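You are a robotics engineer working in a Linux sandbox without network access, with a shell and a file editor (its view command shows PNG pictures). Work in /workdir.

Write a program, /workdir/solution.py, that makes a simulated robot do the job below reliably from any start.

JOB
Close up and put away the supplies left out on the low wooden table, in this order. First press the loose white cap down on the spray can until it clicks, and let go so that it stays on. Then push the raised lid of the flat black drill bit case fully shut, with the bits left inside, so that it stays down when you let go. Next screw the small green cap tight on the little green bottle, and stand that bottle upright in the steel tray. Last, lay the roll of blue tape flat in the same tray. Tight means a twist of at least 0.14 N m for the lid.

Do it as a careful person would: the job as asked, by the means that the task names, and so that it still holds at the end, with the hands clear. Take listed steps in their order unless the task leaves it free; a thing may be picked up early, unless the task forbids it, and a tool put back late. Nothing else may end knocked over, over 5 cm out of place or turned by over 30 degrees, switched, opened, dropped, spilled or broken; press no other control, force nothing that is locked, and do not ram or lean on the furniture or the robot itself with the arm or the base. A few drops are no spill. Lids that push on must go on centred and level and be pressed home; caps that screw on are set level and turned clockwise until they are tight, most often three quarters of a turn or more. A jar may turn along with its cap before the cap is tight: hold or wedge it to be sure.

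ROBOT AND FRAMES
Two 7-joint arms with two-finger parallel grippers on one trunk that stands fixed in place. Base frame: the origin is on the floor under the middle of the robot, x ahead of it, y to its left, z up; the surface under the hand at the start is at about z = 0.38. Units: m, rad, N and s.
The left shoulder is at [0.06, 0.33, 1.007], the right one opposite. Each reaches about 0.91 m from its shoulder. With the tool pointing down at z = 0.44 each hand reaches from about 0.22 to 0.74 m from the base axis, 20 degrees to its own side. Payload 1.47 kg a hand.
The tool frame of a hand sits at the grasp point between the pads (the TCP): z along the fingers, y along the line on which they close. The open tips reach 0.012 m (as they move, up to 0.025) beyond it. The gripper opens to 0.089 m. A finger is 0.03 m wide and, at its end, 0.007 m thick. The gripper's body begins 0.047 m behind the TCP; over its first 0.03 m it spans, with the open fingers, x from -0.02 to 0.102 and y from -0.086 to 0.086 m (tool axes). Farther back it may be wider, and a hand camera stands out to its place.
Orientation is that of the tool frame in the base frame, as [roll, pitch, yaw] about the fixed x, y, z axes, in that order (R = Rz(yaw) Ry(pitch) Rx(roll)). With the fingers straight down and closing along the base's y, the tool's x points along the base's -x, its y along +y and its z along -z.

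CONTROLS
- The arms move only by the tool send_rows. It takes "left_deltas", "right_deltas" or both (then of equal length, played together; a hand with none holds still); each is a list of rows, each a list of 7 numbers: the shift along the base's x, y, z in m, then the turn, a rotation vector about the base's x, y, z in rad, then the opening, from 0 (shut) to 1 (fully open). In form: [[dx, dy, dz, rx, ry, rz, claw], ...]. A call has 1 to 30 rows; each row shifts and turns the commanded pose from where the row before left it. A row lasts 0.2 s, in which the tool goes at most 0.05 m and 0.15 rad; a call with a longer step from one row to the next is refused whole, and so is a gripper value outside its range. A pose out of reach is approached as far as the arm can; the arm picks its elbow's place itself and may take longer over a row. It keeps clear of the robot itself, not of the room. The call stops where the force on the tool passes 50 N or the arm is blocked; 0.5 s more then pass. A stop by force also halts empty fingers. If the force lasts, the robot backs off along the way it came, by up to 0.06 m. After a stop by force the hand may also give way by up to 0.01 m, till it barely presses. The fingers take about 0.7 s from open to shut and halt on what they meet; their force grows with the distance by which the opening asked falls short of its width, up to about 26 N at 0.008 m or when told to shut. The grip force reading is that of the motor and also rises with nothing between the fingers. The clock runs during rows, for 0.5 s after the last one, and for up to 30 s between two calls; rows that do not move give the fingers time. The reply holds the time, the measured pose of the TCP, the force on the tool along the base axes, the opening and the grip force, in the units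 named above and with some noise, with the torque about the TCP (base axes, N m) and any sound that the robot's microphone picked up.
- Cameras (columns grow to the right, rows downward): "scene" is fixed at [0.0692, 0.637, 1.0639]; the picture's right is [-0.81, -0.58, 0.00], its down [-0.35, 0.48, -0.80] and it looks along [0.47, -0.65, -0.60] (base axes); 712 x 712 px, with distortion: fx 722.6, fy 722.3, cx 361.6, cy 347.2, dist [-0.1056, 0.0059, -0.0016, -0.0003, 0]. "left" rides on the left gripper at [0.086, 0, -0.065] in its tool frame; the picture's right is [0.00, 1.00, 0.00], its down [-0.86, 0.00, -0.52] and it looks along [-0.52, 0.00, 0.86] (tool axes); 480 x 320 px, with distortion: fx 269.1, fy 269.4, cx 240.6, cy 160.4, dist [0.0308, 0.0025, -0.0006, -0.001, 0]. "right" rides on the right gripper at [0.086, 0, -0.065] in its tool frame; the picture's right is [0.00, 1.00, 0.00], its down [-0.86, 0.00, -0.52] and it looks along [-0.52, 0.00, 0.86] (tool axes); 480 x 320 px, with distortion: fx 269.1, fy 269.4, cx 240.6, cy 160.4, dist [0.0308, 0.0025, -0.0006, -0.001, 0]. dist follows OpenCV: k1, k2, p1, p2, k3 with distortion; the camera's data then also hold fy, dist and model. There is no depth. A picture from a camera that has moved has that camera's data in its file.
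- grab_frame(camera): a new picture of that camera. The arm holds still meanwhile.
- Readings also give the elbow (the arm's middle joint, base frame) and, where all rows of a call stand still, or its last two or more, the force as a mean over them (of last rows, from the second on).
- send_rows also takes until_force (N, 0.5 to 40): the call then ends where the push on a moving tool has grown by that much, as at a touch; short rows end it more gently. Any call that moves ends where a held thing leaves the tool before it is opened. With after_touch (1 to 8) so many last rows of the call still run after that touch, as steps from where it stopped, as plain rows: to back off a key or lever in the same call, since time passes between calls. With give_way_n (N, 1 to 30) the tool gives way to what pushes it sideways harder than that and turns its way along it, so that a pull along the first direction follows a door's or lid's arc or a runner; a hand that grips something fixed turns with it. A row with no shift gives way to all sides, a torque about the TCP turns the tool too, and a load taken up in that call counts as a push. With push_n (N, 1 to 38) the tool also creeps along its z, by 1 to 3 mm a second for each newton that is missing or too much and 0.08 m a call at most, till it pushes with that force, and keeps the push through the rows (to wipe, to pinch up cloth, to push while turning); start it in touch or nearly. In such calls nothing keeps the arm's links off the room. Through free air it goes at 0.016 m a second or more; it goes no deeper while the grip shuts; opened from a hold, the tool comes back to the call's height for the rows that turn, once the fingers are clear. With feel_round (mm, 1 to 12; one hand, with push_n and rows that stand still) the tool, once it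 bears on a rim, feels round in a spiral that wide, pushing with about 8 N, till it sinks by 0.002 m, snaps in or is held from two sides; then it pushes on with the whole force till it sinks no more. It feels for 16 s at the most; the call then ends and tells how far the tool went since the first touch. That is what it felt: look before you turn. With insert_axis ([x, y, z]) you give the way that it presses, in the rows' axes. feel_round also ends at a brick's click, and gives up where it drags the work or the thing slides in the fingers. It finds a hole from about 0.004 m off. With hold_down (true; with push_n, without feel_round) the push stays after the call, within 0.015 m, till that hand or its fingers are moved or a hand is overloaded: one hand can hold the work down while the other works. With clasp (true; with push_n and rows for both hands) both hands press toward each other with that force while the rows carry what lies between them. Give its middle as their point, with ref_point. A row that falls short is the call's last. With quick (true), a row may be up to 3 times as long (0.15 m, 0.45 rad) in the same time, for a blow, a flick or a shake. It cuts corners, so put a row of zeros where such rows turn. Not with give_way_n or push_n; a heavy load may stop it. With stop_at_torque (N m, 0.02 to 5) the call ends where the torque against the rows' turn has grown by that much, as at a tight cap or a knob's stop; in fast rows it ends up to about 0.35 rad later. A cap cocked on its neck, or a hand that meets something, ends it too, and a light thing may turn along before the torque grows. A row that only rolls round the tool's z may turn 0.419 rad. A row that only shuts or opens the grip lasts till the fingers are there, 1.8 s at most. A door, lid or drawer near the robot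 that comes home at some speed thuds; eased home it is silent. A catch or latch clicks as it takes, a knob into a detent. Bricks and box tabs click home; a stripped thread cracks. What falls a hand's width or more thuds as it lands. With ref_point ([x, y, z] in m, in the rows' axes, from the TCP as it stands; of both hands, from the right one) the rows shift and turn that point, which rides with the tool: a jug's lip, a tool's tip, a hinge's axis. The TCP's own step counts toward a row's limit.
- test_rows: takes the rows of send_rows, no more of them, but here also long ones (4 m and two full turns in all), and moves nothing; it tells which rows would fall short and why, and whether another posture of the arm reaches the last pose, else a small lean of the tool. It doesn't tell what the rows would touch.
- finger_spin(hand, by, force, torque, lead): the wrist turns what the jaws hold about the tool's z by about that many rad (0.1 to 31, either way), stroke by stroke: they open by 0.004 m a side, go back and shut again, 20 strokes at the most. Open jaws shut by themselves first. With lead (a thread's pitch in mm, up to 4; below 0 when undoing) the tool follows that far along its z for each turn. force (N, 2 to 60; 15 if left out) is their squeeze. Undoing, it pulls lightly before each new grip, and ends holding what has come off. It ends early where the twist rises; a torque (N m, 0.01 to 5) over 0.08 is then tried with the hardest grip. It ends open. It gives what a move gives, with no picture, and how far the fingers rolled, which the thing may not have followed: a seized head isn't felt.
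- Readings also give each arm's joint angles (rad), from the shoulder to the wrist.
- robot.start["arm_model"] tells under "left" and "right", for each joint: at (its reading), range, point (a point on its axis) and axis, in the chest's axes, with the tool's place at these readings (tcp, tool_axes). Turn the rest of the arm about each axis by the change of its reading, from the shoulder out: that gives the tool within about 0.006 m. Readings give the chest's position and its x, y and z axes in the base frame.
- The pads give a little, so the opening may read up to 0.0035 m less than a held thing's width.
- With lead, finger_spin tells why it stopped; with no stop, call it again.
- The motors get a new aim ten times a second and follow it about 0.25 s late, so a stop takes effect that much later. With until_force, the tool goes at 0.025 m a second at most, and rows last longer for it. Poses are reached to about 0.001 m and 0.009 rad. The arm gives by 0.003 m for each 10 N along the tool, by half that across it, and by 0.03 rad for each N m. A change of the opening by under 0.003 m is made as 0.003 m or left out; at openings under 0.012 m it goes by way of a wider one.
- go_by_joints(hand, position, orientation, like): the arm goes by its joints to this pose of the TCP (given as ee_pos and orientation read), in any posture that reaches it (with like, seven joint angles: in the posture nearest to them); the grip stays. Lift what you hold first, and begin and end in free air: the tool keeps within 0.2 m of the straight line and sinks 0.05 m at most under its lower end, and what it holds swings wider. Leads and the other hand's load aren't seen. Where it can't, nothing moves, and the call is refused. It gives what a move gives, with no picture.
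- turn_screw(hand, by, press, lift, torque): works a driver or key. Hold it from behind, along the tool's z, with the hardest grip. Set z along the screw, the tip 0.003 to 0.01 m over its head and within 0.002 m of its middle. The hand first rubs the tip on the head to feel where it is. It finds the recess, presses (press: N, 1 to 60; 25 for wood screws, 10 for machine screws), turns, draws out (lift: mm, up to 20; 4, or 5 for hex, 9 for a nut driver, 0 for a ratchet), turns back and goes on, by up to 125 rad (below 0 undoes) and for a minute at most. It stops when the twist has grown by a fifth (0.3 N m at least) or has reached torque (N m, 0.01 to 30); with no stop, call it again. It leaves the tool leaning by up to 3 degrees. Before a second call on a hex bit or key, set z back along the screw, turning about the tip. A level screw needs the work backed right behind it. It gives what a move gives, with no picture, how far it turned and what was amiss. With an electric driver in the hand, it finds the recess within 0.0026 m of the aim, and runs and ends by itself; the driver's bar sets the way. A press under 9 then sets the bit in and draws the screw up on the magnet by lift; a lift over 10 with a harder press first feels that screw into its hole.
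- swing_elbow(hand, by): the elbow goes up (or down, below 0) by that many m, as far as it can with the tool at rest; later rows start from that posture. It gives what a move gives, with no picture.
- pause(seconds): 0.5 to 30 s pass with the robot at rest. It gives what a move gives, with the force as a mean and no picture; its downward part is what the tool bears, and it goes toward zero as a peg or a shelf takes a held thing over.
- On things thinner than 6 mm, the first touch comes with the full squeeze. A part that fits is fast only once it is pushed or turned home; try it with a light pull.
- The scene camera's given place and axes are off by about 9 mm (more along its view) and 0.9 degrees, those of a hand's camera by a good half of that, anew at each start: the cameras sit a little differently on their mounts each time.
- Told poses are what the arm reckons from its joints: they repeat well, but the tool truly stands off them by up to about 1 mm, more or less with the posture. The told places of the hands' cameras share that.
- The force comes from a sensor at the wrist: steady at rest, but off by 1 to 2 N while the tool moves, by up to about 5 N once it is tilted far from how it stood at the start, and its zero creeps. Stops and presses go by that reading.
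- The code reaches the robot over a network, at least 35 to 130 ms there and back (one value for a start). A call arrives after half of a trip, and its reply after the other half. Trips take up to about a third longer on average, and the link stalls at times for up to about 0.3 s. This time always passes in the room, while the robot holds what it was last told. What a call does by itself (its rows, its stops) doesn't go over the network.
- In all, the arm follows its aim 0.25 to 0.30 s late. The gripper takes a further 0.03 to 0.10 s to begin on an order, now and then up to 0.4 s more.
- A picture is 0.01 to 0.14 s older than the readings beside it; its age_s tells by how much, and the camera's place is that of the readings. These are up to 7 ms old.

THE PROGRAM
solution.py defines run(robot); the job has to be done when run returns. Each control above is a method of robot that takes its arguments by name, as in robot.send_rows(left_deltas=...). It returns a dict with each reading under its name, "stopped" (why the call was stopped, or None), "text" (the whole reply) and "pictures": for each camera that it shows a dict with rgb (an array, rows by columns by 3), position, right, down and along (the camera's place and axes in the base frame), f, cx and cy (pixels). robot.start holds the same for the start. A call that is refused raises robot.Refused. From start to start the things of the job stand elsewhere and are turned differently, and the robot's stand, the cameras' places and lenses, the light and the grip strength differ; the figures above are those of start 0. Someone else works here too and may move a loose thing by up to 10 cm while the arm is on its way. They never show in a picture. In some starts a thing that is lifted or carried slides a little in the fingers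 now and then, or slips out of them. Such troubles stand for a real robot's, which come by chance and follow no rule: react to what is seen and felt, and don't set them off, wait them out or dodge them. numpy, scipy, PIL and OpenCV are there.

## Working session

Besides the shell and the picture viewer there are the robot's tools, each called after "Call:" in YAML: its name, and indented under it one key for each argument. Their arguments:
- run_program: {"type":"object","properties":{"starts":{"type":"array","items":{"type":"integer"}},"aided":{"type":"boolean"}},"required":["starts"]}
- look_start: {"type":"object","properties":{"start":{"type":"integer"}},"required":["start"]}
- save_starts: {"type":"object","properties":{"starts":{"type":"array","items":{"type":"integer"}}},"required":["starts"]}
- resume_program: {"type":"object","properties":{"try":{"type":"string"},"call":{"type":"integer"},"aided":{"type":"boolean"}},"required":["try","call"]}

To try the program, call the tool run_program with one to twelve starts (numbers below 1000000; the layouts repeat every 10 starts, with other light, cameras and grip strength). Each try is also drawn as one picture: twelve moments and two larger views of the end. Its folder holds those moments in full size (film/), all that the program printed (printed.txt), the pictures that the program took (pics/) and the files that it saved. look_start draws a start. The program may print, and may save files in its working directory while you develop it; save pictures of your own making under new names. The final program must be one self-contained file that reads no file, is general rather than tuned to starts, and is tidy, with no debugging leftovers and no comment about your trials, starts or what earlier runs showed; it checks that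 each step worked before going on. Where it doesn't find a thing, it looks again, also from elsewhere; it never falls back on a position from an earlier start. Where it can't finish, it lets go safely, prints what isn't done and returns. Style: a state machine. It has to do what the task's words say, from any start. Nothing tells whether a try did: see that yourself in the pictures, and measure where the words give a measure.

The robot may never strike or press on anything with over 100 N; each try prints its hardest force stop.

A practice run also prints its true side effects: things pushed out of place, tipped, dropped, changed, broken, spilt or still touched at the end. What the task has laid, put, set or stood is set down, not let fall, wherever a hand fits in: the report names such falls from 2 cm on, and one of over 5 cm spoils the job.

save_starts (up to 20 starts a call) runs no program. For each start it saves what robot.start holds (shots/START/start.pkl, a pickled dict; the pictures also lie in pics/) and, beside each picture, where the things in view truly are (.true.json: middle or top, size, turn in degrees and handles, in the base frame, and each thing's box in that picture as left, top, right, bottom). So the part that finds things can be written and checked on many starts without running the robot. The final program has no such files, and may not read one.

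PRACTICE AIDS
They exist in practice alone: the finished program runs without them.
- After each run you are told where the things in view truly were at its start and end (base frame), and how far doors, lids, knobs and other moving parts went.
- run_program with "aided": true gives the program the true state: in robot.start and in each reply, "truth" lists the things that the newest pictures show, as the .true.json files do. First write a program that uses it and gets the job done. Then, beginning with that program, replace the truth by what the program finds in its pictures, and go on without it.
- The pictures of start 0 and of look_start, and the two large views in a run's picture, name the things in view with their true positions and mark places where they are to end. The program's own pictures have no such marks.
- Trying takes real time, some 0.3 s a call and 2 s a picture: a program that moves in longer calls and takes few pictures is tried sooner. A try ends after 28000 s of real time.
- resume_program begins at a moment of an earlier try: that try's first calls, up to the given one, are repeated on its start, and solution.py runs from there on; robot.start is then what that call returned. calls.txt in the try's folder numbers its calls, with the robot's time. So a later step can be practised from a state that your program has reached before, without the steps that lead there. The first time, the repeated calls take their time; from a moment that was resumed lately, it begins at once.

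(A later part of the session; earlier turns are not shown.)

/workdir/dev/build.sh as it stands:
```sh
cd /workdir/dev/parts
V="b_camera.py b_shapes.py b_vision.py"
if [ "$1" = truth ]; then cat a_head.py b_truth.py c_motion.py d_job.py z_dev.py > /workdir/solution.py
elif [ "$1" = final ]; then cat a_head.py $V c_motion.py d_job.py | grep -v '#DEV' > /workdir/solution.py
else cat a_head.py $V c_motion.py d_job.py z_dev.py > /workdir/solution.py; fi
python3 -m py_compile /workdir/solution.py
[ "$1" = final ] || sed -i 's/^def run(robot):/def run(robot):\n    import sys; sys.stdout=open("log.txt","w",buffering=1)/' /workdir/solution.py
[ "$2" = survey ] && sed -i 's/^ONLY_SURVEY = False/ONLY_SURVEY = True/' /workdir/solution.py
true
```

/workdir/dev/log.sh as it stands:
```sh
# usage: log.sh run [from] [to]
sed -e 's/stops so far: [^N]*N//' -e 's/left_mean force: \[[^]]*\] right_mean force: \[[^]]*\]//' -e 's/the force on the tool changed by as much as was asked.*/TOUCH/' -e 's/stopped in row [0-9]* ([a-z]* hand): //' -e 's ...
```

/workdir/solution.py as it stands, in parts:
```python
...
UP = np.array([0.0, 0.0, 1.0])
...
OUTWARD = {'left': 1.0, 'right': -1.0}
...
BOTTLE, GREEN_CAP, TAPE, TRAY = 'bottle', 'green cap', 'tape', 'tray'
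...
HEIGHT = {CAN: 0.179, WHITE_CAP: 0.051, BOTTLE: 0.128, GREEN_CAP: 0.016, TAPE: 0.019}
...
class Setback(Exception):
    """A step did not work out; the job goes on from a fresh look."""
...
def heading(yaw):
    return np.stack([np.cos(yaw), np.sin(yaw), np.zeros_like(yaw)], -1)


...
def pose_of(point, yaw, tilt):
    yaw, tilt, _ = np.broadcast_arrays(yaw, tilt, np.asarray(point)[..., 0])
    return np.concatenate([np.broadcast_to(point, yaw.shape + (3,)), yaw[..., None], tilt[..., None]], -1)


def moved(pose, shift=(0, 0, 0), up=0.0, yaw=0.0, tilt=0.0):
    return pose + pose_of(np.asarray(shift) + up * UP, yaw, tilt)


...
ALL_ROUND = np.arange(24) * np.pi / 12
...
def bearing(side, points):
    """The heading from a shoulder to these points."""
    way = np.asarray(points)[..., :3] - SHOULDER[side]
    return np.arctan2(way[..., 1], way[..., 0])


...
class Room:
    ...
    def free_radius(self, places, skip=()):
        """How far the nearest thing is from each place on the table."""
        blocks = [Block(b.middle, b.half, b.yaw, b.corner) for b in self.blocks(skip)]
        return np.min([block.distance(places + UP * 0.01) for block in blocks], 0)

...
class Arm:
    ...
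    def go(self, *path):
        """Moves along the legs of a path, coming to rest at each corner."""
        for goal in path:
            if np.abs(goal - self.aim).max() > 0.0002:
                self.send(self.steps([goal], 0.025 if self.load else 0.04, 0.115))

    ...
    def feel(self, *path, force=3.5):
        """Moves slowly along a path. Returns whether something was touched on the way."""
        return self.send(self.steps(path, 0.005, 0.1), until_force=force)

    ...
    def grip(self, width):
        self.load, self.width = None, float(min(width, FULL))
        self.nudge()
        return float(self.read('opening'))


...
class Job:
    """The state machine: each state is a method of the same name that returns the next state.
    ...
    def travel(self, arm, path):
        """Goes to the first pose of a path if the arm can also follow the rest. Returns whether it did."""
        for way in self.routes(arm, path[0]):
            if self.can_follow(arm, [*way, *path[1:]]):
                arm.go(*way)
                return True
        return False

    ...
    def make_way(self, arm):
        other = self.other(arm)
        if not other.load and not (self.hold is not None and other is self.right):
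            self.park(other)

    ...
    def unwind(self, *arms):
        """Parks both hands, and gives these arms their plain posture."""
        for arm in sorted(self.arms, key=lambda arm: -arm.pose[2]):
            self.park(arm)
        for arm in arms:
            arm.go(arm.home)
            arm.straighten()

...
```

```bash
cd /workdir/dev; for k in 8 1; do echo == $k; sh log.sh 057_start$k 50 | grep -v "try \|^[0-9]* [lr] \|look\|take up\|calib\|wall\|bolts\|SEE [tsdgw]" | cut -c1-150 | head -60; done
```

```text
== 8
57 setback: the right arm did not get through: out of reach
58 recover
65 survey
105 SEE bottle reach 0.65 [ 0.727  -0.1158  0.38  ]   [0.76 1.   0.88] err [1.  0.2]
110 fetch white cap
126 HELD white cap 0.56 [0.5 0.4 0. ] lean 0.00 true [-1.5  0.4  0.5] tilt 0
129 HELD white cap 0.44 [ 0.   0.2 -0.8] lean 0.00 true [-2.4 -0.2  0.3] tilt 0
130 fit white cap
135 HELD white cap 0.42 [-0.1  0.4 -1.1] lean -0.00 true [-3.8 -0.8  0.9] tilt 1
139 HELD white cap unseen true [-3.8 -1.3  2.4] tilt 1
144 lowered True height -1.1
154 shut case
175 stage bottle
176 hold [ 0.4636 -0.0835  0.38    0.0232  0.87  ] cost 2.01 rank 0 [ 1.1  0.6 -0.4  2.3 -2.3  0.3 -0. ]
177 hold [ 0.4636 -0.0835  0.38    0.0982  0.87  ] cost 2.08 rank 5 [ 1.1  0.6 -0.4  2.3 -2.5  0.3  0. ]
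183 SEE bottle reach 0.012 [ 0.728  -0.1151  0.38  ]   [0.74 1.   0.51] err [2.  0.9]
186 SEE bottle reach 0.008 [ 0.7283 -0.1152  0.38  ]   [0.74 1.   0.51] err [2.3 0.8]
189 SEE bottle reach 0.008 [ 0.729  -0.1153  0.38  ]   [0.74 1.   0.43] err [3.  0.7]
194 HELD bottle 0.64 [0.3 0.4 0. ] lean -0.00 true [-2.9  0.   1. ] tilt 0
197 HELD bottle 0.72 [-0.8  0.5  1.2] lean 0.00 true [-3.2 -0.6  0.5] tilt 0
202 HELD bottle 0.71 [-1.  -0.  -0.3] lean 0.00 true [-2.7 -1.6 -0.7] tilt 0
205 lowered True height 0.5
210 SEE bottle reach 0.012 [ 0.4634 -0.0828  0.38  ]   [0.69 1.   0.48] err [1.4 1.2]
211 fetch green cap
229 HELD green cap 0.69 [0.4 0.1 0. ] lean -0.00 true [ 0.1  0.3 -0. ] tilt 0
232 HELD green cap 0.69 [0.1 0.2 0.1] lean -0.00 true [-0.5  0.2 -0. ] tilt 0
233 hold bottle
238 hold [ 0.4634 -0.0828  0.38    0.0249  0.87  ] cost 2.01 rank 0 [ 1.1  0.6 -0.4  2.3 -2.3  0.3 -0. ]
244 truth green cap [0.389,0.15,0.762] tilt 0
245 SEE bottle reach 0.014 [ 0.4637 -0.082   0.38  ]   [0.74 1.   0.39] err [1.7 2. ]
248 SEE bottle reach 0.014 [ 0.4668 -0.0814  0.38  ]   [0.66 1.   0.59] err [4.8 2.6]
260 seat green cap
264 HELD green cap 0.62 [0.  0.4 9.1] lean -0.00 true [-0.2  0.2  8.9] tilt 1
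265 SEE bottle reach 0.012 [ 0.4619 -0.084   0.38  ]   [0.56 1.   0.08] err [-0.1 -1. ]
268 HELD green cap 0.51 [-0.   0.4 -0.8] lean -0.00 true [-0.6 -0.5 -0.4] tilt 1
269 SEE bottle reach 0.008 [ 0.4623 -0.0838  0.38  ]   [0.55 1.   0.74] err [ 0.3 -0.8]
272 lowered True height 0.0
274 tighten
278 screwed 0.80 twist 0.03 holder -0.05
283 screwed 1.61 twist 0.02 holder -0.05
288 screwed 2.41 twist 0.02 holder -0.05
294 screwed 3.21 twist 0.03 holder -0.02
299 screwed 4.01 twist 0.02 holder -0.04
307 screwed 4.56 twist 0.22 holder -0.26
332 stow bottle
338 SEE bottle reach 0.012 [ 0.4635 -0.08    0.38  ]  closed [0.6  0.25 1.  ] err [0.5 1. ]
341 SEE bottle reach 0.008 [ 0.4639 -0.0797  0.38  ]  closed [0.64 0.34 1.  ] err [0.9 1.3]
344 SEE bottle reach 0.008 [ 0.4639 -0.0796  0.38  ]  closed [0.65 0.44 1.  ] err [0.9 1.4]
348 HELD bottle 0.61 [-0.   0.8  0. ] lean -0.00 true [-0.6 -0.9  0. ] tilt 1
351 HELD bottle 0.63 [ 0.8 -0.  -0.3] lean -0.00 true [-0.1 -1.1  0.1] tilt 1
357 truth green cap [0.403,-0.25,0.548] tilt 0
358 HELD bottle 0.68 [ 0.2 -0.   0.6] lean -0.01 true [-1.  -1.7  1.1] tilt 0
362 HELD bottle 0.68 [-0.1  0.4 -0.3] lean -0.01 true [-1.6 -1.8  0.2] tilt 0
366 lowered True height -0.2
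372 SEE bottle reach 0.012 [ 0.4052 -0.2492  0.384 ]  closed [0.69 0.45 1.  ] err [1.2 0.8]
373 stow tape
382 truth tape [0.394,-0.109,0.389] tilt 0
389 MOVED tape [ 0.3961 -0.077   0.38  ] [ 0.3948 -0.1075  0.38  ]
403 HELD tape 0.69 [0.1 1.6 0. ] lean 0.00 true [-1.7  0.7  0.5] tilt 0
406 HELD tape 0.70 [-0.1 -0.1 -0.1] lean 0.00 true [-1.6 -1.6  0.4] tilt 0
== 1
52 SEE bottle reach 0.65 [ 0.6769 -0.0274  0.38  ]   [0.74 1.   0.65] err [-1.1  0.6]
62 setback: the right arm did not get through: the arm was blocked; the commanded pose is now the measured one
63 recover
69 survey
113 SEE bottle reach 0.65 [ 0.6771 -0.0277  0.38  ]   [0.72 1.   0.63] err [-0.9  0.3]
118 fetch white cap
133 HELD white cap 0.44 [-0.6  0.4  0. ] lean 0.00 true [-0.6 -0.1  0.5] tilt 0
136 HELD white cap 0.44 [ 0.2  0.  -0.6] lean 0.00 true [-0.   0.   0.4] tilt 0
137 fit white cap
142 HELD white cap 0.45 [-2.   0.   0.5] lean -0.00 true [-1.9 -1.7  0.3] tilt 0
146 HELD white cap 0.35 [ 0. -0. -0.] lean -0.00 true [ 0.7 -1.4 -0. ] tilt 0
149 lowered True height -0.9
155 shut case
177 stage bottle
178 hold [0.5845 0.0146 0.38   0.0562 0.87  ] cost 2.50 rank 2 [ 0.8  0.8 -0.2  1.9 -1.8  0.3 -0.7]
179 hold [ 0.4357 -0.1031  0.38    0.2433  0.96  ] cost 2.58 rank 5 [ 1.2  0.6 -0.4  2.5 -2.7  0.6  0.2]
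180 hold [0.5845 0.0146 0.38   0.1312 0.87  ] cost 2.61 rank 9 [ 0.8  0.8 -0.2  1.8 -2.   0.2 -0.7]
186 SEE bottle reach 0.012 [ 0.6786 -0.028   0.38  ]   [0.73 1.   0.43] err [0.6 0. ]
189 SEE bottle reach 0.008 [ 0.6791 -0.0285  0.38  ]   [0.72 1.   0.51] err [ 1.1 -0.5]
192 SEE bottle reach 0.008 [ 0.6794 -0.0283  0.38  ]   [0.7  1.   0.41] err [ 1.4 -0.3]
196 HELD bottle 0.68 [-0.1  0.7  0. ] lean 0.01 true [-1.4  0.3 -0. ] tilt 0
199 HELD bottle 0.71 [ 0.4  0.1 -0.5] lean 0.01 true [-1.  -0.4 -0.2] tilt 0
203 HELD bottle 0.69 [ 0.7 -0.7 -0.5] lean 0.01 true [-1.4 -1.  -0.1] tilt 0
206 lowered True height -1.0
211 SEE bottle reach 0.012 [0.5804 0.0162 0.38  ]   [0.71 1.   0.36] err [0.4 0.2]
212 fetch green cap
228 HELD green cap 0.67 [-0.   0.5  0. ] lean 0.00 true [-0.   0.6  0. ] tilt 0
231 HELD green cap 0.68 [ 0.1 -0.2  0.7] lean 0.00 true [ 1.1 -0.5  0. ] tilt 0
232 hold bottle
243 hold [0.5804 0.0162 0.38   0.062  0.87  ] cost 2.19 rank 0 [ 0.8  0.8 -0.2  1.9 -1.8  0.3 -0.7]
249 truth green cap [0.39,0.35,0.76] tilt 0
250 SEE bottle reach 0.014 [0.5812 0.0192 0.38  ]   [0.66 1.   0.33] err [1.2 3.2]
253 SEE bottle reach 0.014 [0.5843 0.0188 0.38  ]   [0.66 1.   0.55] err [4.3 2.8]
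263 seat green cap
267 HELD green cap 0.55 [0.1 0.7 4.8] lean -0.00 true [ 0.8 -0.4  4.1] tilt 1
268 SEE bottle reach 0.012 [0.5798 0.0138 0.38  ]   [0.57 1.   0.28] err [-0.2 -1.2]
271 HELD green cap 0.47 [-0.   0.  -1.1] lean -0.00 true [-0.5 -1.5  0.1] tilt 0
272 SEE bottle reach 0.008 [0.5806 0.0147 0.38  ]   [0.52 1.   0.81] err [ 0.6 -0.3]
275 lowered True height -0.4
277 tighten
281 screwed 0.80 twist 0.02 holder -0.03
286 screwed 1.59 twist 0.02 holder -0.03
291 screwed 2.39 twist 0.02 holder -0.04
297 screwed 3.18 twist 0.02 holder -0.02
302 screwed 3.98 twist 0.02 holder -0.05
310 screwed 4.55 twist 0.23 holder -0.22
334 stow bottle
339 SEE bottle reach 0.012 [0.5787 0.0154 0.38  ]  closed [0.65 0.44 1.  ] err [-1.3  0.4]
342 SEE bottle reach 0.008 [0.5792 0.0149 0.38  ]  closed [0.67 0.42 1.  ] err [-0.8 -0.1]
345 SEE bottle reach 0.008 [0.5788 0.0152 0.38  ]  closed [0.66 0.45 1.  ] err [-1.2  0.2]
349 HELD bottle 0.63 [1.2 0.1 0. ] lean -0.00 true [ 1.1 -0.3  0. ] tilt 0
352 HELD bottle 0.66 [ 0.3 -0.1 -0.8] lean -0.00 true [-0.2  0.  -0.5] tilt 0
358 truth green cap [0.315,-0.047,0.548] tilt 0
359 HELD bottle 0.68 [0.2 0.5 0. ] lean -0.00 true [-0.9  0.1  0.8] tilt 0
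363 HELD bottle 0.67 [ 0.  -0.1  0.4] lean -0.00 true [-0.4  0.1  1.3] tilt 0
367 lowered True height -0.3
373 SEE bottle reach 0.012 [ 0.317  -0.0471  0.384 ]  closed [0.64 0.34 1.  ] err [-0.   0.9]
374 stow tape
390 HELD tape 0.74 [0.2 0.3 0. ] lean -0.00 true [-0.3 -0.1 -0.5] tilt 0
393 HELD tape 0.74 [ 0.3  0.2 -0.5] lean -0.00 true [-0.6 -0.6 -0.5] tilt 0
```

```bash
cd /workdir/dev; sh log.sh 057_start1 56 68 | cut -c1-260; cat > parts/z_topple.py <<'EOF'


_stage = Job.stage_bottle
def stage(self):
    state = _stage(self)
    if not getattr(self, 'toppled', False):
        self.toppled = True
        b = self.things[BOTTLE]; arm = self.left
        ends = b.at + 0.09 * heading(ALL_ROUND)
        depth = self.room.wall[1] - ends @ heading(self.room.wall[0])
        way = heading(ALL_ROUND[np.argmax(np.minimum(self.room.free_radius(ends, [BOTTLE]), np.minimum(0.36 - depth, depth - .08)))])
        p = pose_of(b.at + (HEIGHT[BOTTLE] + 0.008) * UP - 0.045 * way, bearing(arm.side, b.at) + OUTWARD[arm.side] * 0.5, 0.0)
        self.unwind(*self.arms); self.make_way(arm)
        arm.grip(0.0)
        self.travel(arm, [moved(p, up=0.1)])
        arm.go(p); arm.feel(moved(p, 0.06 * way), force=8); arm.go(moved(arm.aim, up=0.15))
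        del self.things[BOTTLE]
        raise Setback('toppled')
    return state
Job.stage_bottle = stage
EOF
sh build.sh vision; cat parts/z_topple.py >> ../solution.py
```

```text
56 SEE white cap reach 0.65 [ 0.28   -0.1685  0.38  ]   [0.71] err [-0.   1.5]
57 bolts [ 4.4588 16.0062] [[-0.044,-0.02399999999999998],[0.006000000000000047,0.026000000000000065]]
58 r 80.5 [0.3899,-0.3047,0.7801] yaw -0.48 tilt 0.00 F [-0.2,0.1,0.2] Tz 0.01 o 0.0 q [-0.4,-0.1,0.4,2.7,0.1,0.4,-2.6]
59 l 81.5 [0.3898,0.3504,0.7811] yaw 0.61 tilt 0.00 F [0.2,-0.8,0.1] Tz 0.01 o 0.0888 q [-0.4,-0.1,0.4,2.7,0.1,0.4,-2.6]
60 r 84.5 [0.6548,-0.0612,0.5656] yaw 0.04 tilt 0.01 F [-0.2,-0.1,0.1] Tz 0.0 o 0.0 q [0.2,1.4,0.3,1.1,-0.5,0.8,-2.5] right hand out of reach,approached as far as the arm can: row 12 (row 12: the arm is stretched;
61 r 87.6 [0.4674,-0.2359,0.7197] yaw -0.32 tilt 0.00 F [-0.3,-0.2,-0.1] Tz 0.01 o 0.0 q [-0.2,0.4,0.4,2.4,-0.4,0.4,-2.3]
62 setback: the right arm did not get through: the arm was blocked; the commanded pose is now the measured one
63 recover
64 l 88.5 [0.3898,0.3502,0.7812] yaw 0.61 tilt 0.00 F [0.0,-0.3,-0.1] Tz 0.01 o 0.0888 q [-0.4,-0.1,0.4,2.7,0.0,0.4,-2.6]
65 r 90.1 [0.4666,-0.2363,0.7198] yaw -0.32 tilt 0.00 F [-0.2,0.0,0.0] Tz 0.01 o 0.012 q [-0.2,0.4,0.4,2.4,-0.4,0.4,-2.3]
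66 l 91.0 [0.3898,0.3502,0.7812] yaw 0.61 tilt 0.00 F [0.1,-0.2,-0.2] Tz 0.01 o 0.0888 q [-0.4,-0.1,0.4,2.7,0.0,0.4,-2.6]
67 r 92.6 [0.3886,-0.3058,0.7802] yaw -0.48 tilt 0.01 F [-0.7,0.1,0.3] Tz 0.01 o 0.012 q [-0.5,-0.1,0.6,2.8,0.1,0.4,-2.7]
68 r 94.0 [0.3893,-0.3058,0.7797] yaw -0.48 tilt 0.01 F [-0.3,0.2,-0.2] Tz 0.01 o 0.0888 q [-0.5,-0.1,0.6,2.8,0.1,0.4,-2.7]
```

Call:
run_program:
  starts: [8,3]
  aided: true

```text
start 8: the program ran to its end; ended at 660 s after 466 calls; force stops 0; side effects: none; picture: runs/058_start8/film.png
truly, at the start (base frame, m): spray can middle [0.598, -0.285, 0.469], turned -28.0 degrees; drill bit case lid middle [0.545, -0.19, 0.428], turned to 100.0 degrees (shut 0.0, open 120.0); empty oil bottle middle [0.726, -0.116, 0.444], turned 1.0 degrees; bolt dish top [0.361, -0.234, 0.384], turned 147.0 degrees; insulating tape middle [0.395, -0.079, 0.389], turned -22.0 degrees; lid middle [0.28, -0.37, 0.406], turned -90.0 degrees; box bolt middle [0.372, -0.291, 0.39], turned 112.0 degrees; box bolt middle [0.331, -0.263, 0.39], turned 112.0 degrees; parts tray middle [0.361, -0.234, 0.392], turned 147.0 degrees; lid middle [0.57, 0.05, 0.388], turned -90.0 degrees; job sheet middle [0.556, -0.065, 0.381], its own corners [[0.511, 0.014, 0.38], [0.466, -0.081, 0.381], [0.6, -0.143, 0.38], [0.645, -0.048, 0.38]], 100% lying open
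truly, at the end (base frame, m): spray can middle [0.597, -0.283, 0.469], turned -28.0 degrees; drill bit case lid middle [0.51, -0.19, 0.403], turned to -0.0 degrees (shut 0.0, open 120.0); empty oil bottle middle [0.403, -0.25, 0.448], turned -168.0 degrees; bolt dish top [0.361, -0.234, 0.384], turned 147.0 degrees; insulating tape middle [0.334, -0.217, 0.393], turned -107.0 degrees; lid middle [0.403, -0.25, 0.508], turned -137.0 degrees; lid middle [0.597, -0.283, 0.553], turned 49.0 degrees; box bolt middle [0.372, -0.291, 0.39], turned 112.0 degrees; box bolt middle [0.331, -0.263, 0.39], turned 112.0 degrees; parts tray middle [0.361, -0.234, 0.392], turned 147.0 degrees
truly, parts that move: drill bit case lid turns from 0 (shut) to 120 (open) degrees: 100 at the start, -0 to 100 on the way, -0 at the end

start 3: the program ran to its end; ended at 610 s after 434 calls; force stops 0; side effects: none; picture: runs/058_start3/film.png
truly, at the start (base frame, m): spray can middle [0.337, -0.251, 0.469], turned 43.0 degrees; drill bit case lid middle [0.545, 0.11, 0.428], turned to 100.0 degrees (shut 0.0, open 120.0); empty oil bottle middle [0.709, 0.258, 0.444], turned 143.0 degrees; bolt dish top [0.417, -0.084, 0.384], turned -74.0 degrees; insulating tape middle [0.43, 0.22, 0.389], turned -90.0 degrees; box bolt middle [0.459, -0.082, 0.39], turned -109.0 degrees; parts tray middle [0.417, -0.084, 0.392], turned -74.0 degrees; box bolt middle [0.445, -0.034, 0.39], turned -109.0 degrees; drill bit middle [0.496, 0.12, 0.387], turned -90.0 degrees; lid middle [0.28, -0.07, 0.406], turned -90.0 degrees; drill bit middle [0.51, 0.115, 0.387], turned -90.0 degrees; drill bit case middle [0.51, 0.11, 0.39], turned -90.0 degrees; drill bit middle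 [0.524, 0.11, 0.387], turned -90.0 degrees; job sheet middle [0.556, 0.235, 0.381], its own corners [[0.511, 0.314, 0.38], [0.466, 0.219, 0.381], [0.601, 0.157, 0.38], [0.645, 0.252, 0.38]], 100% lying open; lid middle [0.57, 0.35, 0.388], turned -90.0 degrees
truly, at the end (base frame, m): spray can middle [0.337, -0.25, 0.469], turned 42.0 degrees; drill bit case lid middle [0.511, 0.109, 0.403], turned to -0.0 degrees (shut 0.0, open 120.0); empty oil bottle middle [0.396, -0.044, 0.448], turned 167.0 degrees; bolt dish top [0.417, -0.084, 0.384], turned -74.0 degrees; insulating tape middle [0.414, -0.11, 0.393], turned 38.0 degrees; lid middle [0.337, -0.25, 0.553], turned -89.0 degrees; lid middle [0.396, -0.044, 0.508], turned -163.0 degrees; parts tray middle [0.417, -0.084, 0.392], turned -74.0 degrees; box bolt middle [0.459, -0.082, 0.39], turned -109.0 degrees; box bolt middle [0.445, -0.034, 0.39], turned -109.0 degrees
truly, parts that move: drill bit case lid turns from 0 (shut) to 120 (open) degrees: 100 at the start, -0 to 100 on the way, -0 at the end
```

```bash
cd /workdir/dev; for k in 8 3; do echo == $k; sh log.sh 058_start$k 50 | awk '/toppled/{p=1} p' | grep -v "try \|^[0-9]* [lr] \|look\|take up\|calib\|wall\|bolts\|SEE [tsdgw]\|screwed\|HELD [gt]" | cut -c1-150 | head -50; done
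```

```text
== 8
164 setback: toppled
165 recover
171 survey
177 truth bottle [0.518,-0.03,0.402] tilt 90
212 SEE bottle reach 0.65 [ 0.4778 -0.0766  0.402 ]   [ 0.57  1.    0.66 -0.56 -0.74] err [-40.2 -46.6]
216 set upright
217 setback (note) unwind bottle
220 setback (note) relay bottle
226 SEE bottle reach 0.012 [ 0.4771 -0.0779  0.402 ]   [0.69 1.   0.47] err [-40.9 -47.9]
229 SEE bottle reach 0.008 [ 0.4767 -0.0781  0.402 ]   [0.65 1.   0.29] err [-41.3 -48.1]
233 HELD bottle 0.69 [-0.3  0.3  0. ] lean -1.00 true [-63.4  -0.7 -64. ] tilt 90
236 HELD bottle 0.71 [-0.   0.4 -0.3] lean -1.00 true [-63.5  -0.6 -63.9] tilt 90
240 HELD bottle 0.70 [-0.4 -0.2 -0.6] lean -1.00 true [-63.8  -1.8 -64.7] tilt 90
244 lowered True height 0.2
249 SEE bottle reach 0.012 [ 0.4816 -0.0827  0.402 ]   [0.63 1.   0.45] err [-13.4 -61.7]
257 SEE bottle reach 0.012 [ 0.4805 -0.0845  0.402 ]   [0.61 1.   0.56] err [-14.5 -63.5]
260 SEE bottle reach 0.008 [ 0.4797 -0.0833  0.402 ]   [ 0.53  1.   -0.05] err [-15.3 -62.3]
265 HELD bottle 0.24 [-3.   0.3  0. ] lean -1.00 true [-64.2   0.3 -64. ] tilt 91
268 HELD bottle 0.44 [1.7 0.5 0.5] lean -1.00 true [-60.8  -0.1 -64.1] tilt 91
271 setback (note) unwind place for the bottle
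283 truth bottle [0.258,-0.295,0.47] tilt 5
284 HELD bottle 0.49 [  6.5  -0.3 -18.1] lean -0.01 true [ 0.9 -1.2 -3.7] tilt 5
288 HELD bottle 0.49 [ 0.1 -0.  -0.1] lean -0.01 true [-5.  -0.9 14.5] tilt 5
289 lowered False height -12.6
299 HELD bottle 0.50 [0.5 0.1 6.4] lean -0.01 true [-5.5 -1.4 14.8] tilt 5
303 HELD bottle 0.50 [-1.2 -0.  -5.9] lean -0.01 true [-6.8 -0.8  8.2] tilt 5
304 lowered True height -13.2
309 truth bottle [0.249,-0.304,0.444] tilt 0
310 SEE bottle reach 0.012 [ 0.2489 -0.3039  0.38  ]   [0.68 1.   0.48] err [-0.1  0.1]
311 stage bottle
312 hold [ 0.4636 -0.0834  0.38    0.0235  0.87  ] cost 2.02 rank 0 [ 1.1  0.6 -0.4  2.3 -2.3  0.3 -0. ]
313 hold [ 0.4636 -0.0834  0.38    0.0985  0.87  ] cost 2.09 rank 5 [ 1.1  0.6 -0.4  2.3 -2.5  0.3  0. ]
320 SEE bottle reach 0.012 [ 0.2491 -0.3043  0.38  ]   [0.71 1.   0.46] err [ 0.1 -0.3]
323 SEE bottle reach 0.008 [ 0.2491 -0.3041  0.38  ]   [0.71 1.   0.43] err [ 0.1 -0.1]
326 SEE bottle reach 0.008 [ 0.2489 -0.3046  0.38  ]   [0.69 1.   0.33] err [-0.1 -0.6]
330 HELD bottle 0.68 [0.  0.5 0. ] lean 0.00 true [-0.3 -0.  -0. ] tilt 0
333 HELD bottle 0.69 [ 0.7  0.1 -0.1] lean -0.00 true [-0.3 -0.7 -0.2] tilt 0
340 HELD bottle 0.67 [-0.3 -0.3 -7.2] lean -0.02 true [-2.2 -1.2 -6.9] tilt 1
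343 lowered True height -0.5
348 SEE bottle reach 0.012 [ 0.4642 -0.0821  0.38  ]   [0.62 1.   0.25] err [-0.8 -1.1]
349 fetch green cap
369 hold bottle
377 hold [ 0.4642 -0.0821  0.38    0.0251  0.87  ] cost 2.04 rank 0 [ 1.1  0.6 -0.4  2.3 -2.3  0.3 -0. ]
383 truth green cap [0.39,0.15,0.76] tilt 0
384 SEE bottle reach 0.014 [ 0.4667 -0.0796  0.38  ]   [0.75 1.   0.43] err [1.7 1.4]
387 SEE bottle reach 0.014 [ 0.4696 -0.0794  0.38  ]   [0.69 1.   0.61] err [4.6 1.6]
399 seat green cap
404 SEE bottle reach 0.012 [ 0.4654 -0.0831  0.38  ]   [0.54 1.   0.08] err [ 0.4 -1.1]
409 SEE bottle reach 0.008 [ 0.4657 -0.0829  0.38  ]   [0.5  1.   0.55] err [ 0.7 -0.9]
412 lowered True height 0.8
== 3
176 setback: toppled
177 recover
183 survey
189 truth bottle [0.38,0.072,0.402] tilt 90
228 SEE bottle reach 0.65 [0.4297 0.1095 0.402 ]   [ 0.56  1.    0.69 -0.9  -1.03] err [49.7 37.5]
232 set upright
237 SEE bottle reach 0.012 [0.4324 0.1104 0.402 ]   [0.62 1.   0.49] err [52.4 38.4]
240 SEE bottle reach 0.008 [0.43   0.1133 0.402 ]   [ 0.52  1.   -0.01] err [50.  41.3]
244 HELD bottle 0.60 [-3.6  0.4  0. ] lean -1.00 true [-64.4  -0.6 -64. ] tilt 91
247 HELD bottle 0.71 [ 0.8 -0.2  1.7] lean -1.00 true [-60.6  -1.  -64.5] tilt 91
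258 setback (note) unwind place for the bottle
267 truth bottle [0.35,0.091,0.472] tilt 1
268 HELD bottle 0.70 [ 0.2 -0.2 -0.2] lean -0.02 true [-2.9 -0.4 -3.3] tilt 1
271 lowered True height 2.8
276 SEE bottle reach 0.012 [0.3506 0.0941 0.38  ]   [0.7  1.   0.42] err [0.6 1.1]
277 stage bottle
278 hold [0.434  0.1123 0.38   0.4939 0.96  ] cost 0.95 rank 0 [ 1.1  0.7 -0.2  2.1 -2.4  0.4 -0.2]
279 hold [0.434  0.1123 0.38   0.4189 0.96  ] cost 0.97 rank 1 [ 1.1  0.7 -0.2  2.1 -2.3  0.4 -0.3]
283 SEE bottle reach 0.012 [0.3499 0.093  0.38  ]   [0.71 1.   0.41] err [-0.1  0. ]
286 SEE bottle reach 0.008 [0.3503 0.0936 0.38  ]   [0.71 1.   0.42] err [0.3 0.6]
289 SEE bottle reach 0.008 [0.3506 0.0935 0.38  ]   [0.68 1.   0.45] err [0.6 0.5]
294 HELD bottle 0.62 [0.1 0.1 0. ] lean -0.00 true [-0.8  0.7 -0. ] tilt 0
297 HELD bottle 0.69 [-1.1  0.2  2.2] lean -0.00 true [-0.9  0.6 -0.4] tilt 0
301 HELD bottle 0.68 [ 0.3 -0.4  1.3] lean -0.01 true [ 0.6  0.  -1.6] tilt 0
305 HELD bottle 0.68 [-0.1  0.7 -1.5] lean -0.00 true [ 0.3  0.7 -3.4] tilt 0
306 lowered True height 1.9
311 SEE bottle reach 0.012 [0.4346 0.1122 0.38  ]   [0.7  1.   0.42] err [0.6 1.2]
312 fetch green cap
332 hold bottle
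337 hold [0.4346 0.1122 0.38   0.4929 0.96  ] cost 0.95 rank 0 [ 1.1  0.7 -0.2  2.1 -2.4  0.4 -0.2]
343 truth green cap [0.389,0.429,0.76] tilt 0
344 SEE bottle reach 0.014 [0.4342 0.1113 0.38  ]   [0.69 1.   0.42] err [0.2 0.3]
347 SEE bottle reach 0.014 [0.4379 0.1131 0.38  ]   [0.65 1.   0.62] err [3.9 2.1]
358 seat green cap
363 SEE bottle reach 0.012 [0.4347 0.1136 0.38  ]   [0.57 1.   0.19] err [0.7 0.6]
367 SEE bottle reach 0.008 [0.4346 0.1136 0.38  ]   [0.47 0.99 0.75] err [0.6 0.6]
372 lowered True height 9.8
375 tighten
434 stow bottle
440 SEE bottle reach 0.012 [0.4343 0.1122 0.38  ]  closed [0.61 0.45 1.  ] err [ 0.3 -0.8]
443 SEE bottle reach 0.008 [0.4343 0.1119 0.38  ]  closed [0.65 0.43 1.  ] err [ 0.3 -1.1]
446 SEE bottle reach 0.008 [0.4349 0.1121 0.38  ]  closed [0.68 0.42 1.  ] err [ 0.9 -0.9]
450 HELD bottle 0.64 [-0.2 -0.9  0. ] lean 0.00 true [-1.1  0.3  0. ] tilt 0
453 HELD bottle 0.66 [-0.4  0.4  0.5] lean -0.00 true [-1.2  0.9  0. ] tilt 0
459 truth green cap [0.396,-0.045,0.547] tilt 0
460 HELD bottle 0.65 [-0.6 -0.2  0.5] lean -0.00 true [-0.3  0.1 -0.3] tilt 0
464 HELD bottle 0.65 [0.2 0.1 0.4] lean -0.01 true [-0.1  0.2 -1.3] tilt 0
468 lowered True height 1.5
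474 SEE bottle reach 0.012 [ 0.3962 -0.0453  0.384 ]  closed [0.62 0.37 1.  ] err [ 0.2 -0.3]
475 stow tape
```

```bash
cd /workdir; sh dev/build.sh final; wc solution.py; awk 'length>120' solution.py | head; grep -n "DEV\|topple\|z_dev\|truth\|open(" solution.py | head; ls dev dev/parts
```

```text
  2058  12093 102249 solution.py
dev:
__pycache__
build.sh
cmpm.py
ds.py
ed.py
emu.py
fall.py
fi.py
final_045.py
final_053.py
geo.py
hold_map.py
kin.py
lay.py
lib.py
log.sh
mk.sh
mk1.sh
mock.py
mont.py
p60.py
p61.py
p62.py
p63.py
p64.py
p65.py
p66.py
p67.py
p68.py
p69.py
p70.py
p71.py
parts
parts_049
parts_053
rp.py
see.sh
showhold.py
stats.py
sum.sh
t1.py
t10.py
t11.py
t12.py
t13.py
t14.py
t15.py
t16.py
t17.py
t18.py
t2.py
t20.py
t21.py
t22.py
t23.py
t24.py
t25.py
t26.py
t27.py
t28.py
t3.py
t30.py
t31.py
t32.py
t33.py
t4.py
t40.py
t41.py
t42.py
t43.py
t5.py
t6.py
t7.py
t8.py
t9.py
v0.py
v1.py
v10.py
v11.py
v12.py
v13.py
v14.py
v15.py
v16.py
v17.py
v18.py
v19.py
v2.py
v20.py
v21.py
v22.py
v23.py
v24.py
v25.py
v26.py
v27.py
v3.py
v30.py
v31.py
v32.py
v4.py
v5.py
v6.py
v7.py
v8.py
v9.py
vs.py
wd.py

dev/parts:
a_head.py
b_camera.py
b_shapes.py
b_truth.py
b_vision.py
c_motion.py
d_job.py
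z_cock.py
z_dev.py
z_mix.py
z_resume.py
z_shift.py
z_topple.py
```

```bash
cd /workdir; cp solution.py dev/final_059.py; python3 -m py_compile solution.py && echo ok; sed -n 1,140p solution.py
```

```text
ok
"""Closes up the supplies on the low table and puts them away, as a state machine.

The hands' cameras find the things by fitting their shapes to edges. Each state of `Job` does one
step and checks it by sight, touch or sound; after a setback the hands are freed, the table is
surveyed anew, and the job goes on at the first step that is not done.

A hand's pose is [x, y, z, yaw, tilt]: yaw is the heading that points away from the hand's
camera, and tilt swings the fingers from straight down toward that heading. The fingers
always close along a level line, so a thing that is held stays upright at any yaw.
"""
import collections
import enum
import itertools
from dataclasses import dataclass, field, replace
from functools import partial

import cv2
import numpy as np
from scipy.spatial.transform import Rotation

TABLE, TABLE_DEPTH, WALL_GAP = 0.38, 0.43, 0.01
UP = np.array([0.0, 0.0, 1.0])
QUARTER = np.pi / 2
FULL = 0.0888
SHOULDER = {'left': np.array([0.06, 0.33, 1.007]), 'right': np.array([0.06, -0.33, 1.007])}
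OUTWARD = {'left': 1.0, 'right': -1.0}

CAN, WHITE_CAP, CASE = 'spray can', 'white cap', 'drill bit case'
BOTTLE, GREEN_CAP, TAPE, TRAY = 'bottle', 'green cap', 'tape', 'tray'
RADIUS = {CAN: 0.033, WHITE_CAP: 0.033, BOTTLE: 0.022, GREEN_CAP: 0.014, TAPE: 0.031}
HEIGHT = {CAN: 0.179, WHITE_CAP: 0.051, BOTTLE: 0.128, GREEN_CAP: 0.016, TAPE: 0.019}
CAP_SEAT = {CAN: 0.147, BOTTLE: 0.118}
NECK, COLLAR, BOTTLE_SHOULDER = 0.011, 0.1105, 0.105
# The height on a thing's axis at which the pads take it, and how far past the TCP that point lies.
GRASP = {WHITE_CAP: (0.038, 0.0), BOTTLE: (0.115, 0.018), GREEN_CAP: (0.0105, 0.018), TAPE: (0.011, 0.014)}
FALLEN_GRASP = {WHITE_CAP: (0.0255, 0.008), BOTTLE: (0.075, 0.012)}
CASE_SIZE = (0.028, 0.06, 0.02)
TRAY_FLOOR, TRAY_RIM = (0.071, 0.046, 0.004), (0.08, 0.055, 0.025)


class Setback(Exception):
    """A step did not work out; the job goes on from a fresh look."""


class NoWay(Setback):
    """No arm can get to where it is needed."""


# A reckoning that fails on what was seen is met like any other setback.
TROUBLES = (Setback, ArithmeticError, LookupError, ValueError)


@dataclass
class Thing:
    """Where a thing is: the middle of its foot, its turn, and the way its own top points."""
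    name: str
    at: np.ndarray
    yaw: float = 0.0
    axis: np.ndarray = field(default_factory=UP.copy)
    lid: float = 0.0
    closed: bool = False
    squeeze: float = 1.0

    @property
    def fallen(self):
        """By how many quarter turns it has tipped over: 1 on its side, 2 on its head."""
        return round(np.arccos(np.clip(self.axis[2], -1, 1)) / QUARTER)


def unit(v):
    return v / (np.linalg.norm(v, axis=-1, keepdims=True) + 1e-12)


def wrap(angle):
    return (angle + np.pi) % (2 * np.pi) - np.pi


def heading(yaw):
    return np.stack([np.cos(yaw), np.sin(yaw), np.zeros_like(yaw)], -1)


def turned(yaw):
    return Rotation.from_euler('z', yaw).as_matrix()


def apart(a, b):
    return np.linalg.norm(np.asarray(a)[..., :2] - np.asarray(b)[..., :2], axis=-1)


def grid(*values):
    return np.array(list(itertools.product(*values)), float)


def foot_height(name, fallen):
    return (RADIUS, HEIGHT)[abs(fallen) - 1][name] if fallen else 0.0


def posed(thing, fallen, yaw):
    """The thing on its place, turned to this heading and tipped over backward by so many quarter turns."""
    rise = foot_height(thing.name, fallen) - foot_height(thing.name, thing.fallen)
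    axis = np.cos(fallen * QUARTER) * UP - np.sin(fallen * QUARTER) * heading(yaw)
    return replace(thing, at=thing.at + rise * UP, yaw=wrap(yaw + np.pi * (fallen < 0)), axis=axis)


def pose_of(point, yaw, tilt):
    yaw, tilt, _ = np.broadcast_arrays(yaw, tilt, np.asarray(point)[..., 0])
    return np.concatenate([np.broadcast_to(point, yaw.shape + (3,)), yaw[..., None], tilt[..., None]], -1)


def moved(pose, shift=(0, 0, 0), up=0.0, yaw=0.0, tilt=0.0):
    return pose + pose_of(np.asarray(shift) + up * UP, yaw, tilt)


def tool_axes(pose):
    ahead, tilt = heading(pose[..., 3]), pose[..., 4, None]
    x = -np.cos(tilt) * ahead - np.sin(tilt) * UP
    z = np.sin(tilt) * ahead - np.cos(tilt) * UP
    return np.stack([x, np.cross(z, x), z], -1)


def drawn_back(pose, distance):
    return moved(pose, -distance * tool_axes(pose)[..., 2])


def tip_length(width):
    """How far the fingertips reach past the TCP at this opening."""
    return np.sqrt(0.055 ** 2 - (width / 2 - 0.0089) ** 2) - 0.030


# ---------------------------------------------------------------- cameras

EDGE, FINE, COARSE = 0.03, 0.7, 2.0
TINTS = np.float32([[1 / 3, 1 / 3, 1 / 3], [-0.5, 1, -0.5], [-1, 0, 1]])


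class View:
    """A hand camera's picture. `mount` says how far that camera truly sits from its told place.

    `tints` holds brightness, greenness and blueness, `edges` the doubled direction of each edge,
    `clear` the pixels that the fingers leave free, and `burnt` those where glare leaves nothing to see.
```

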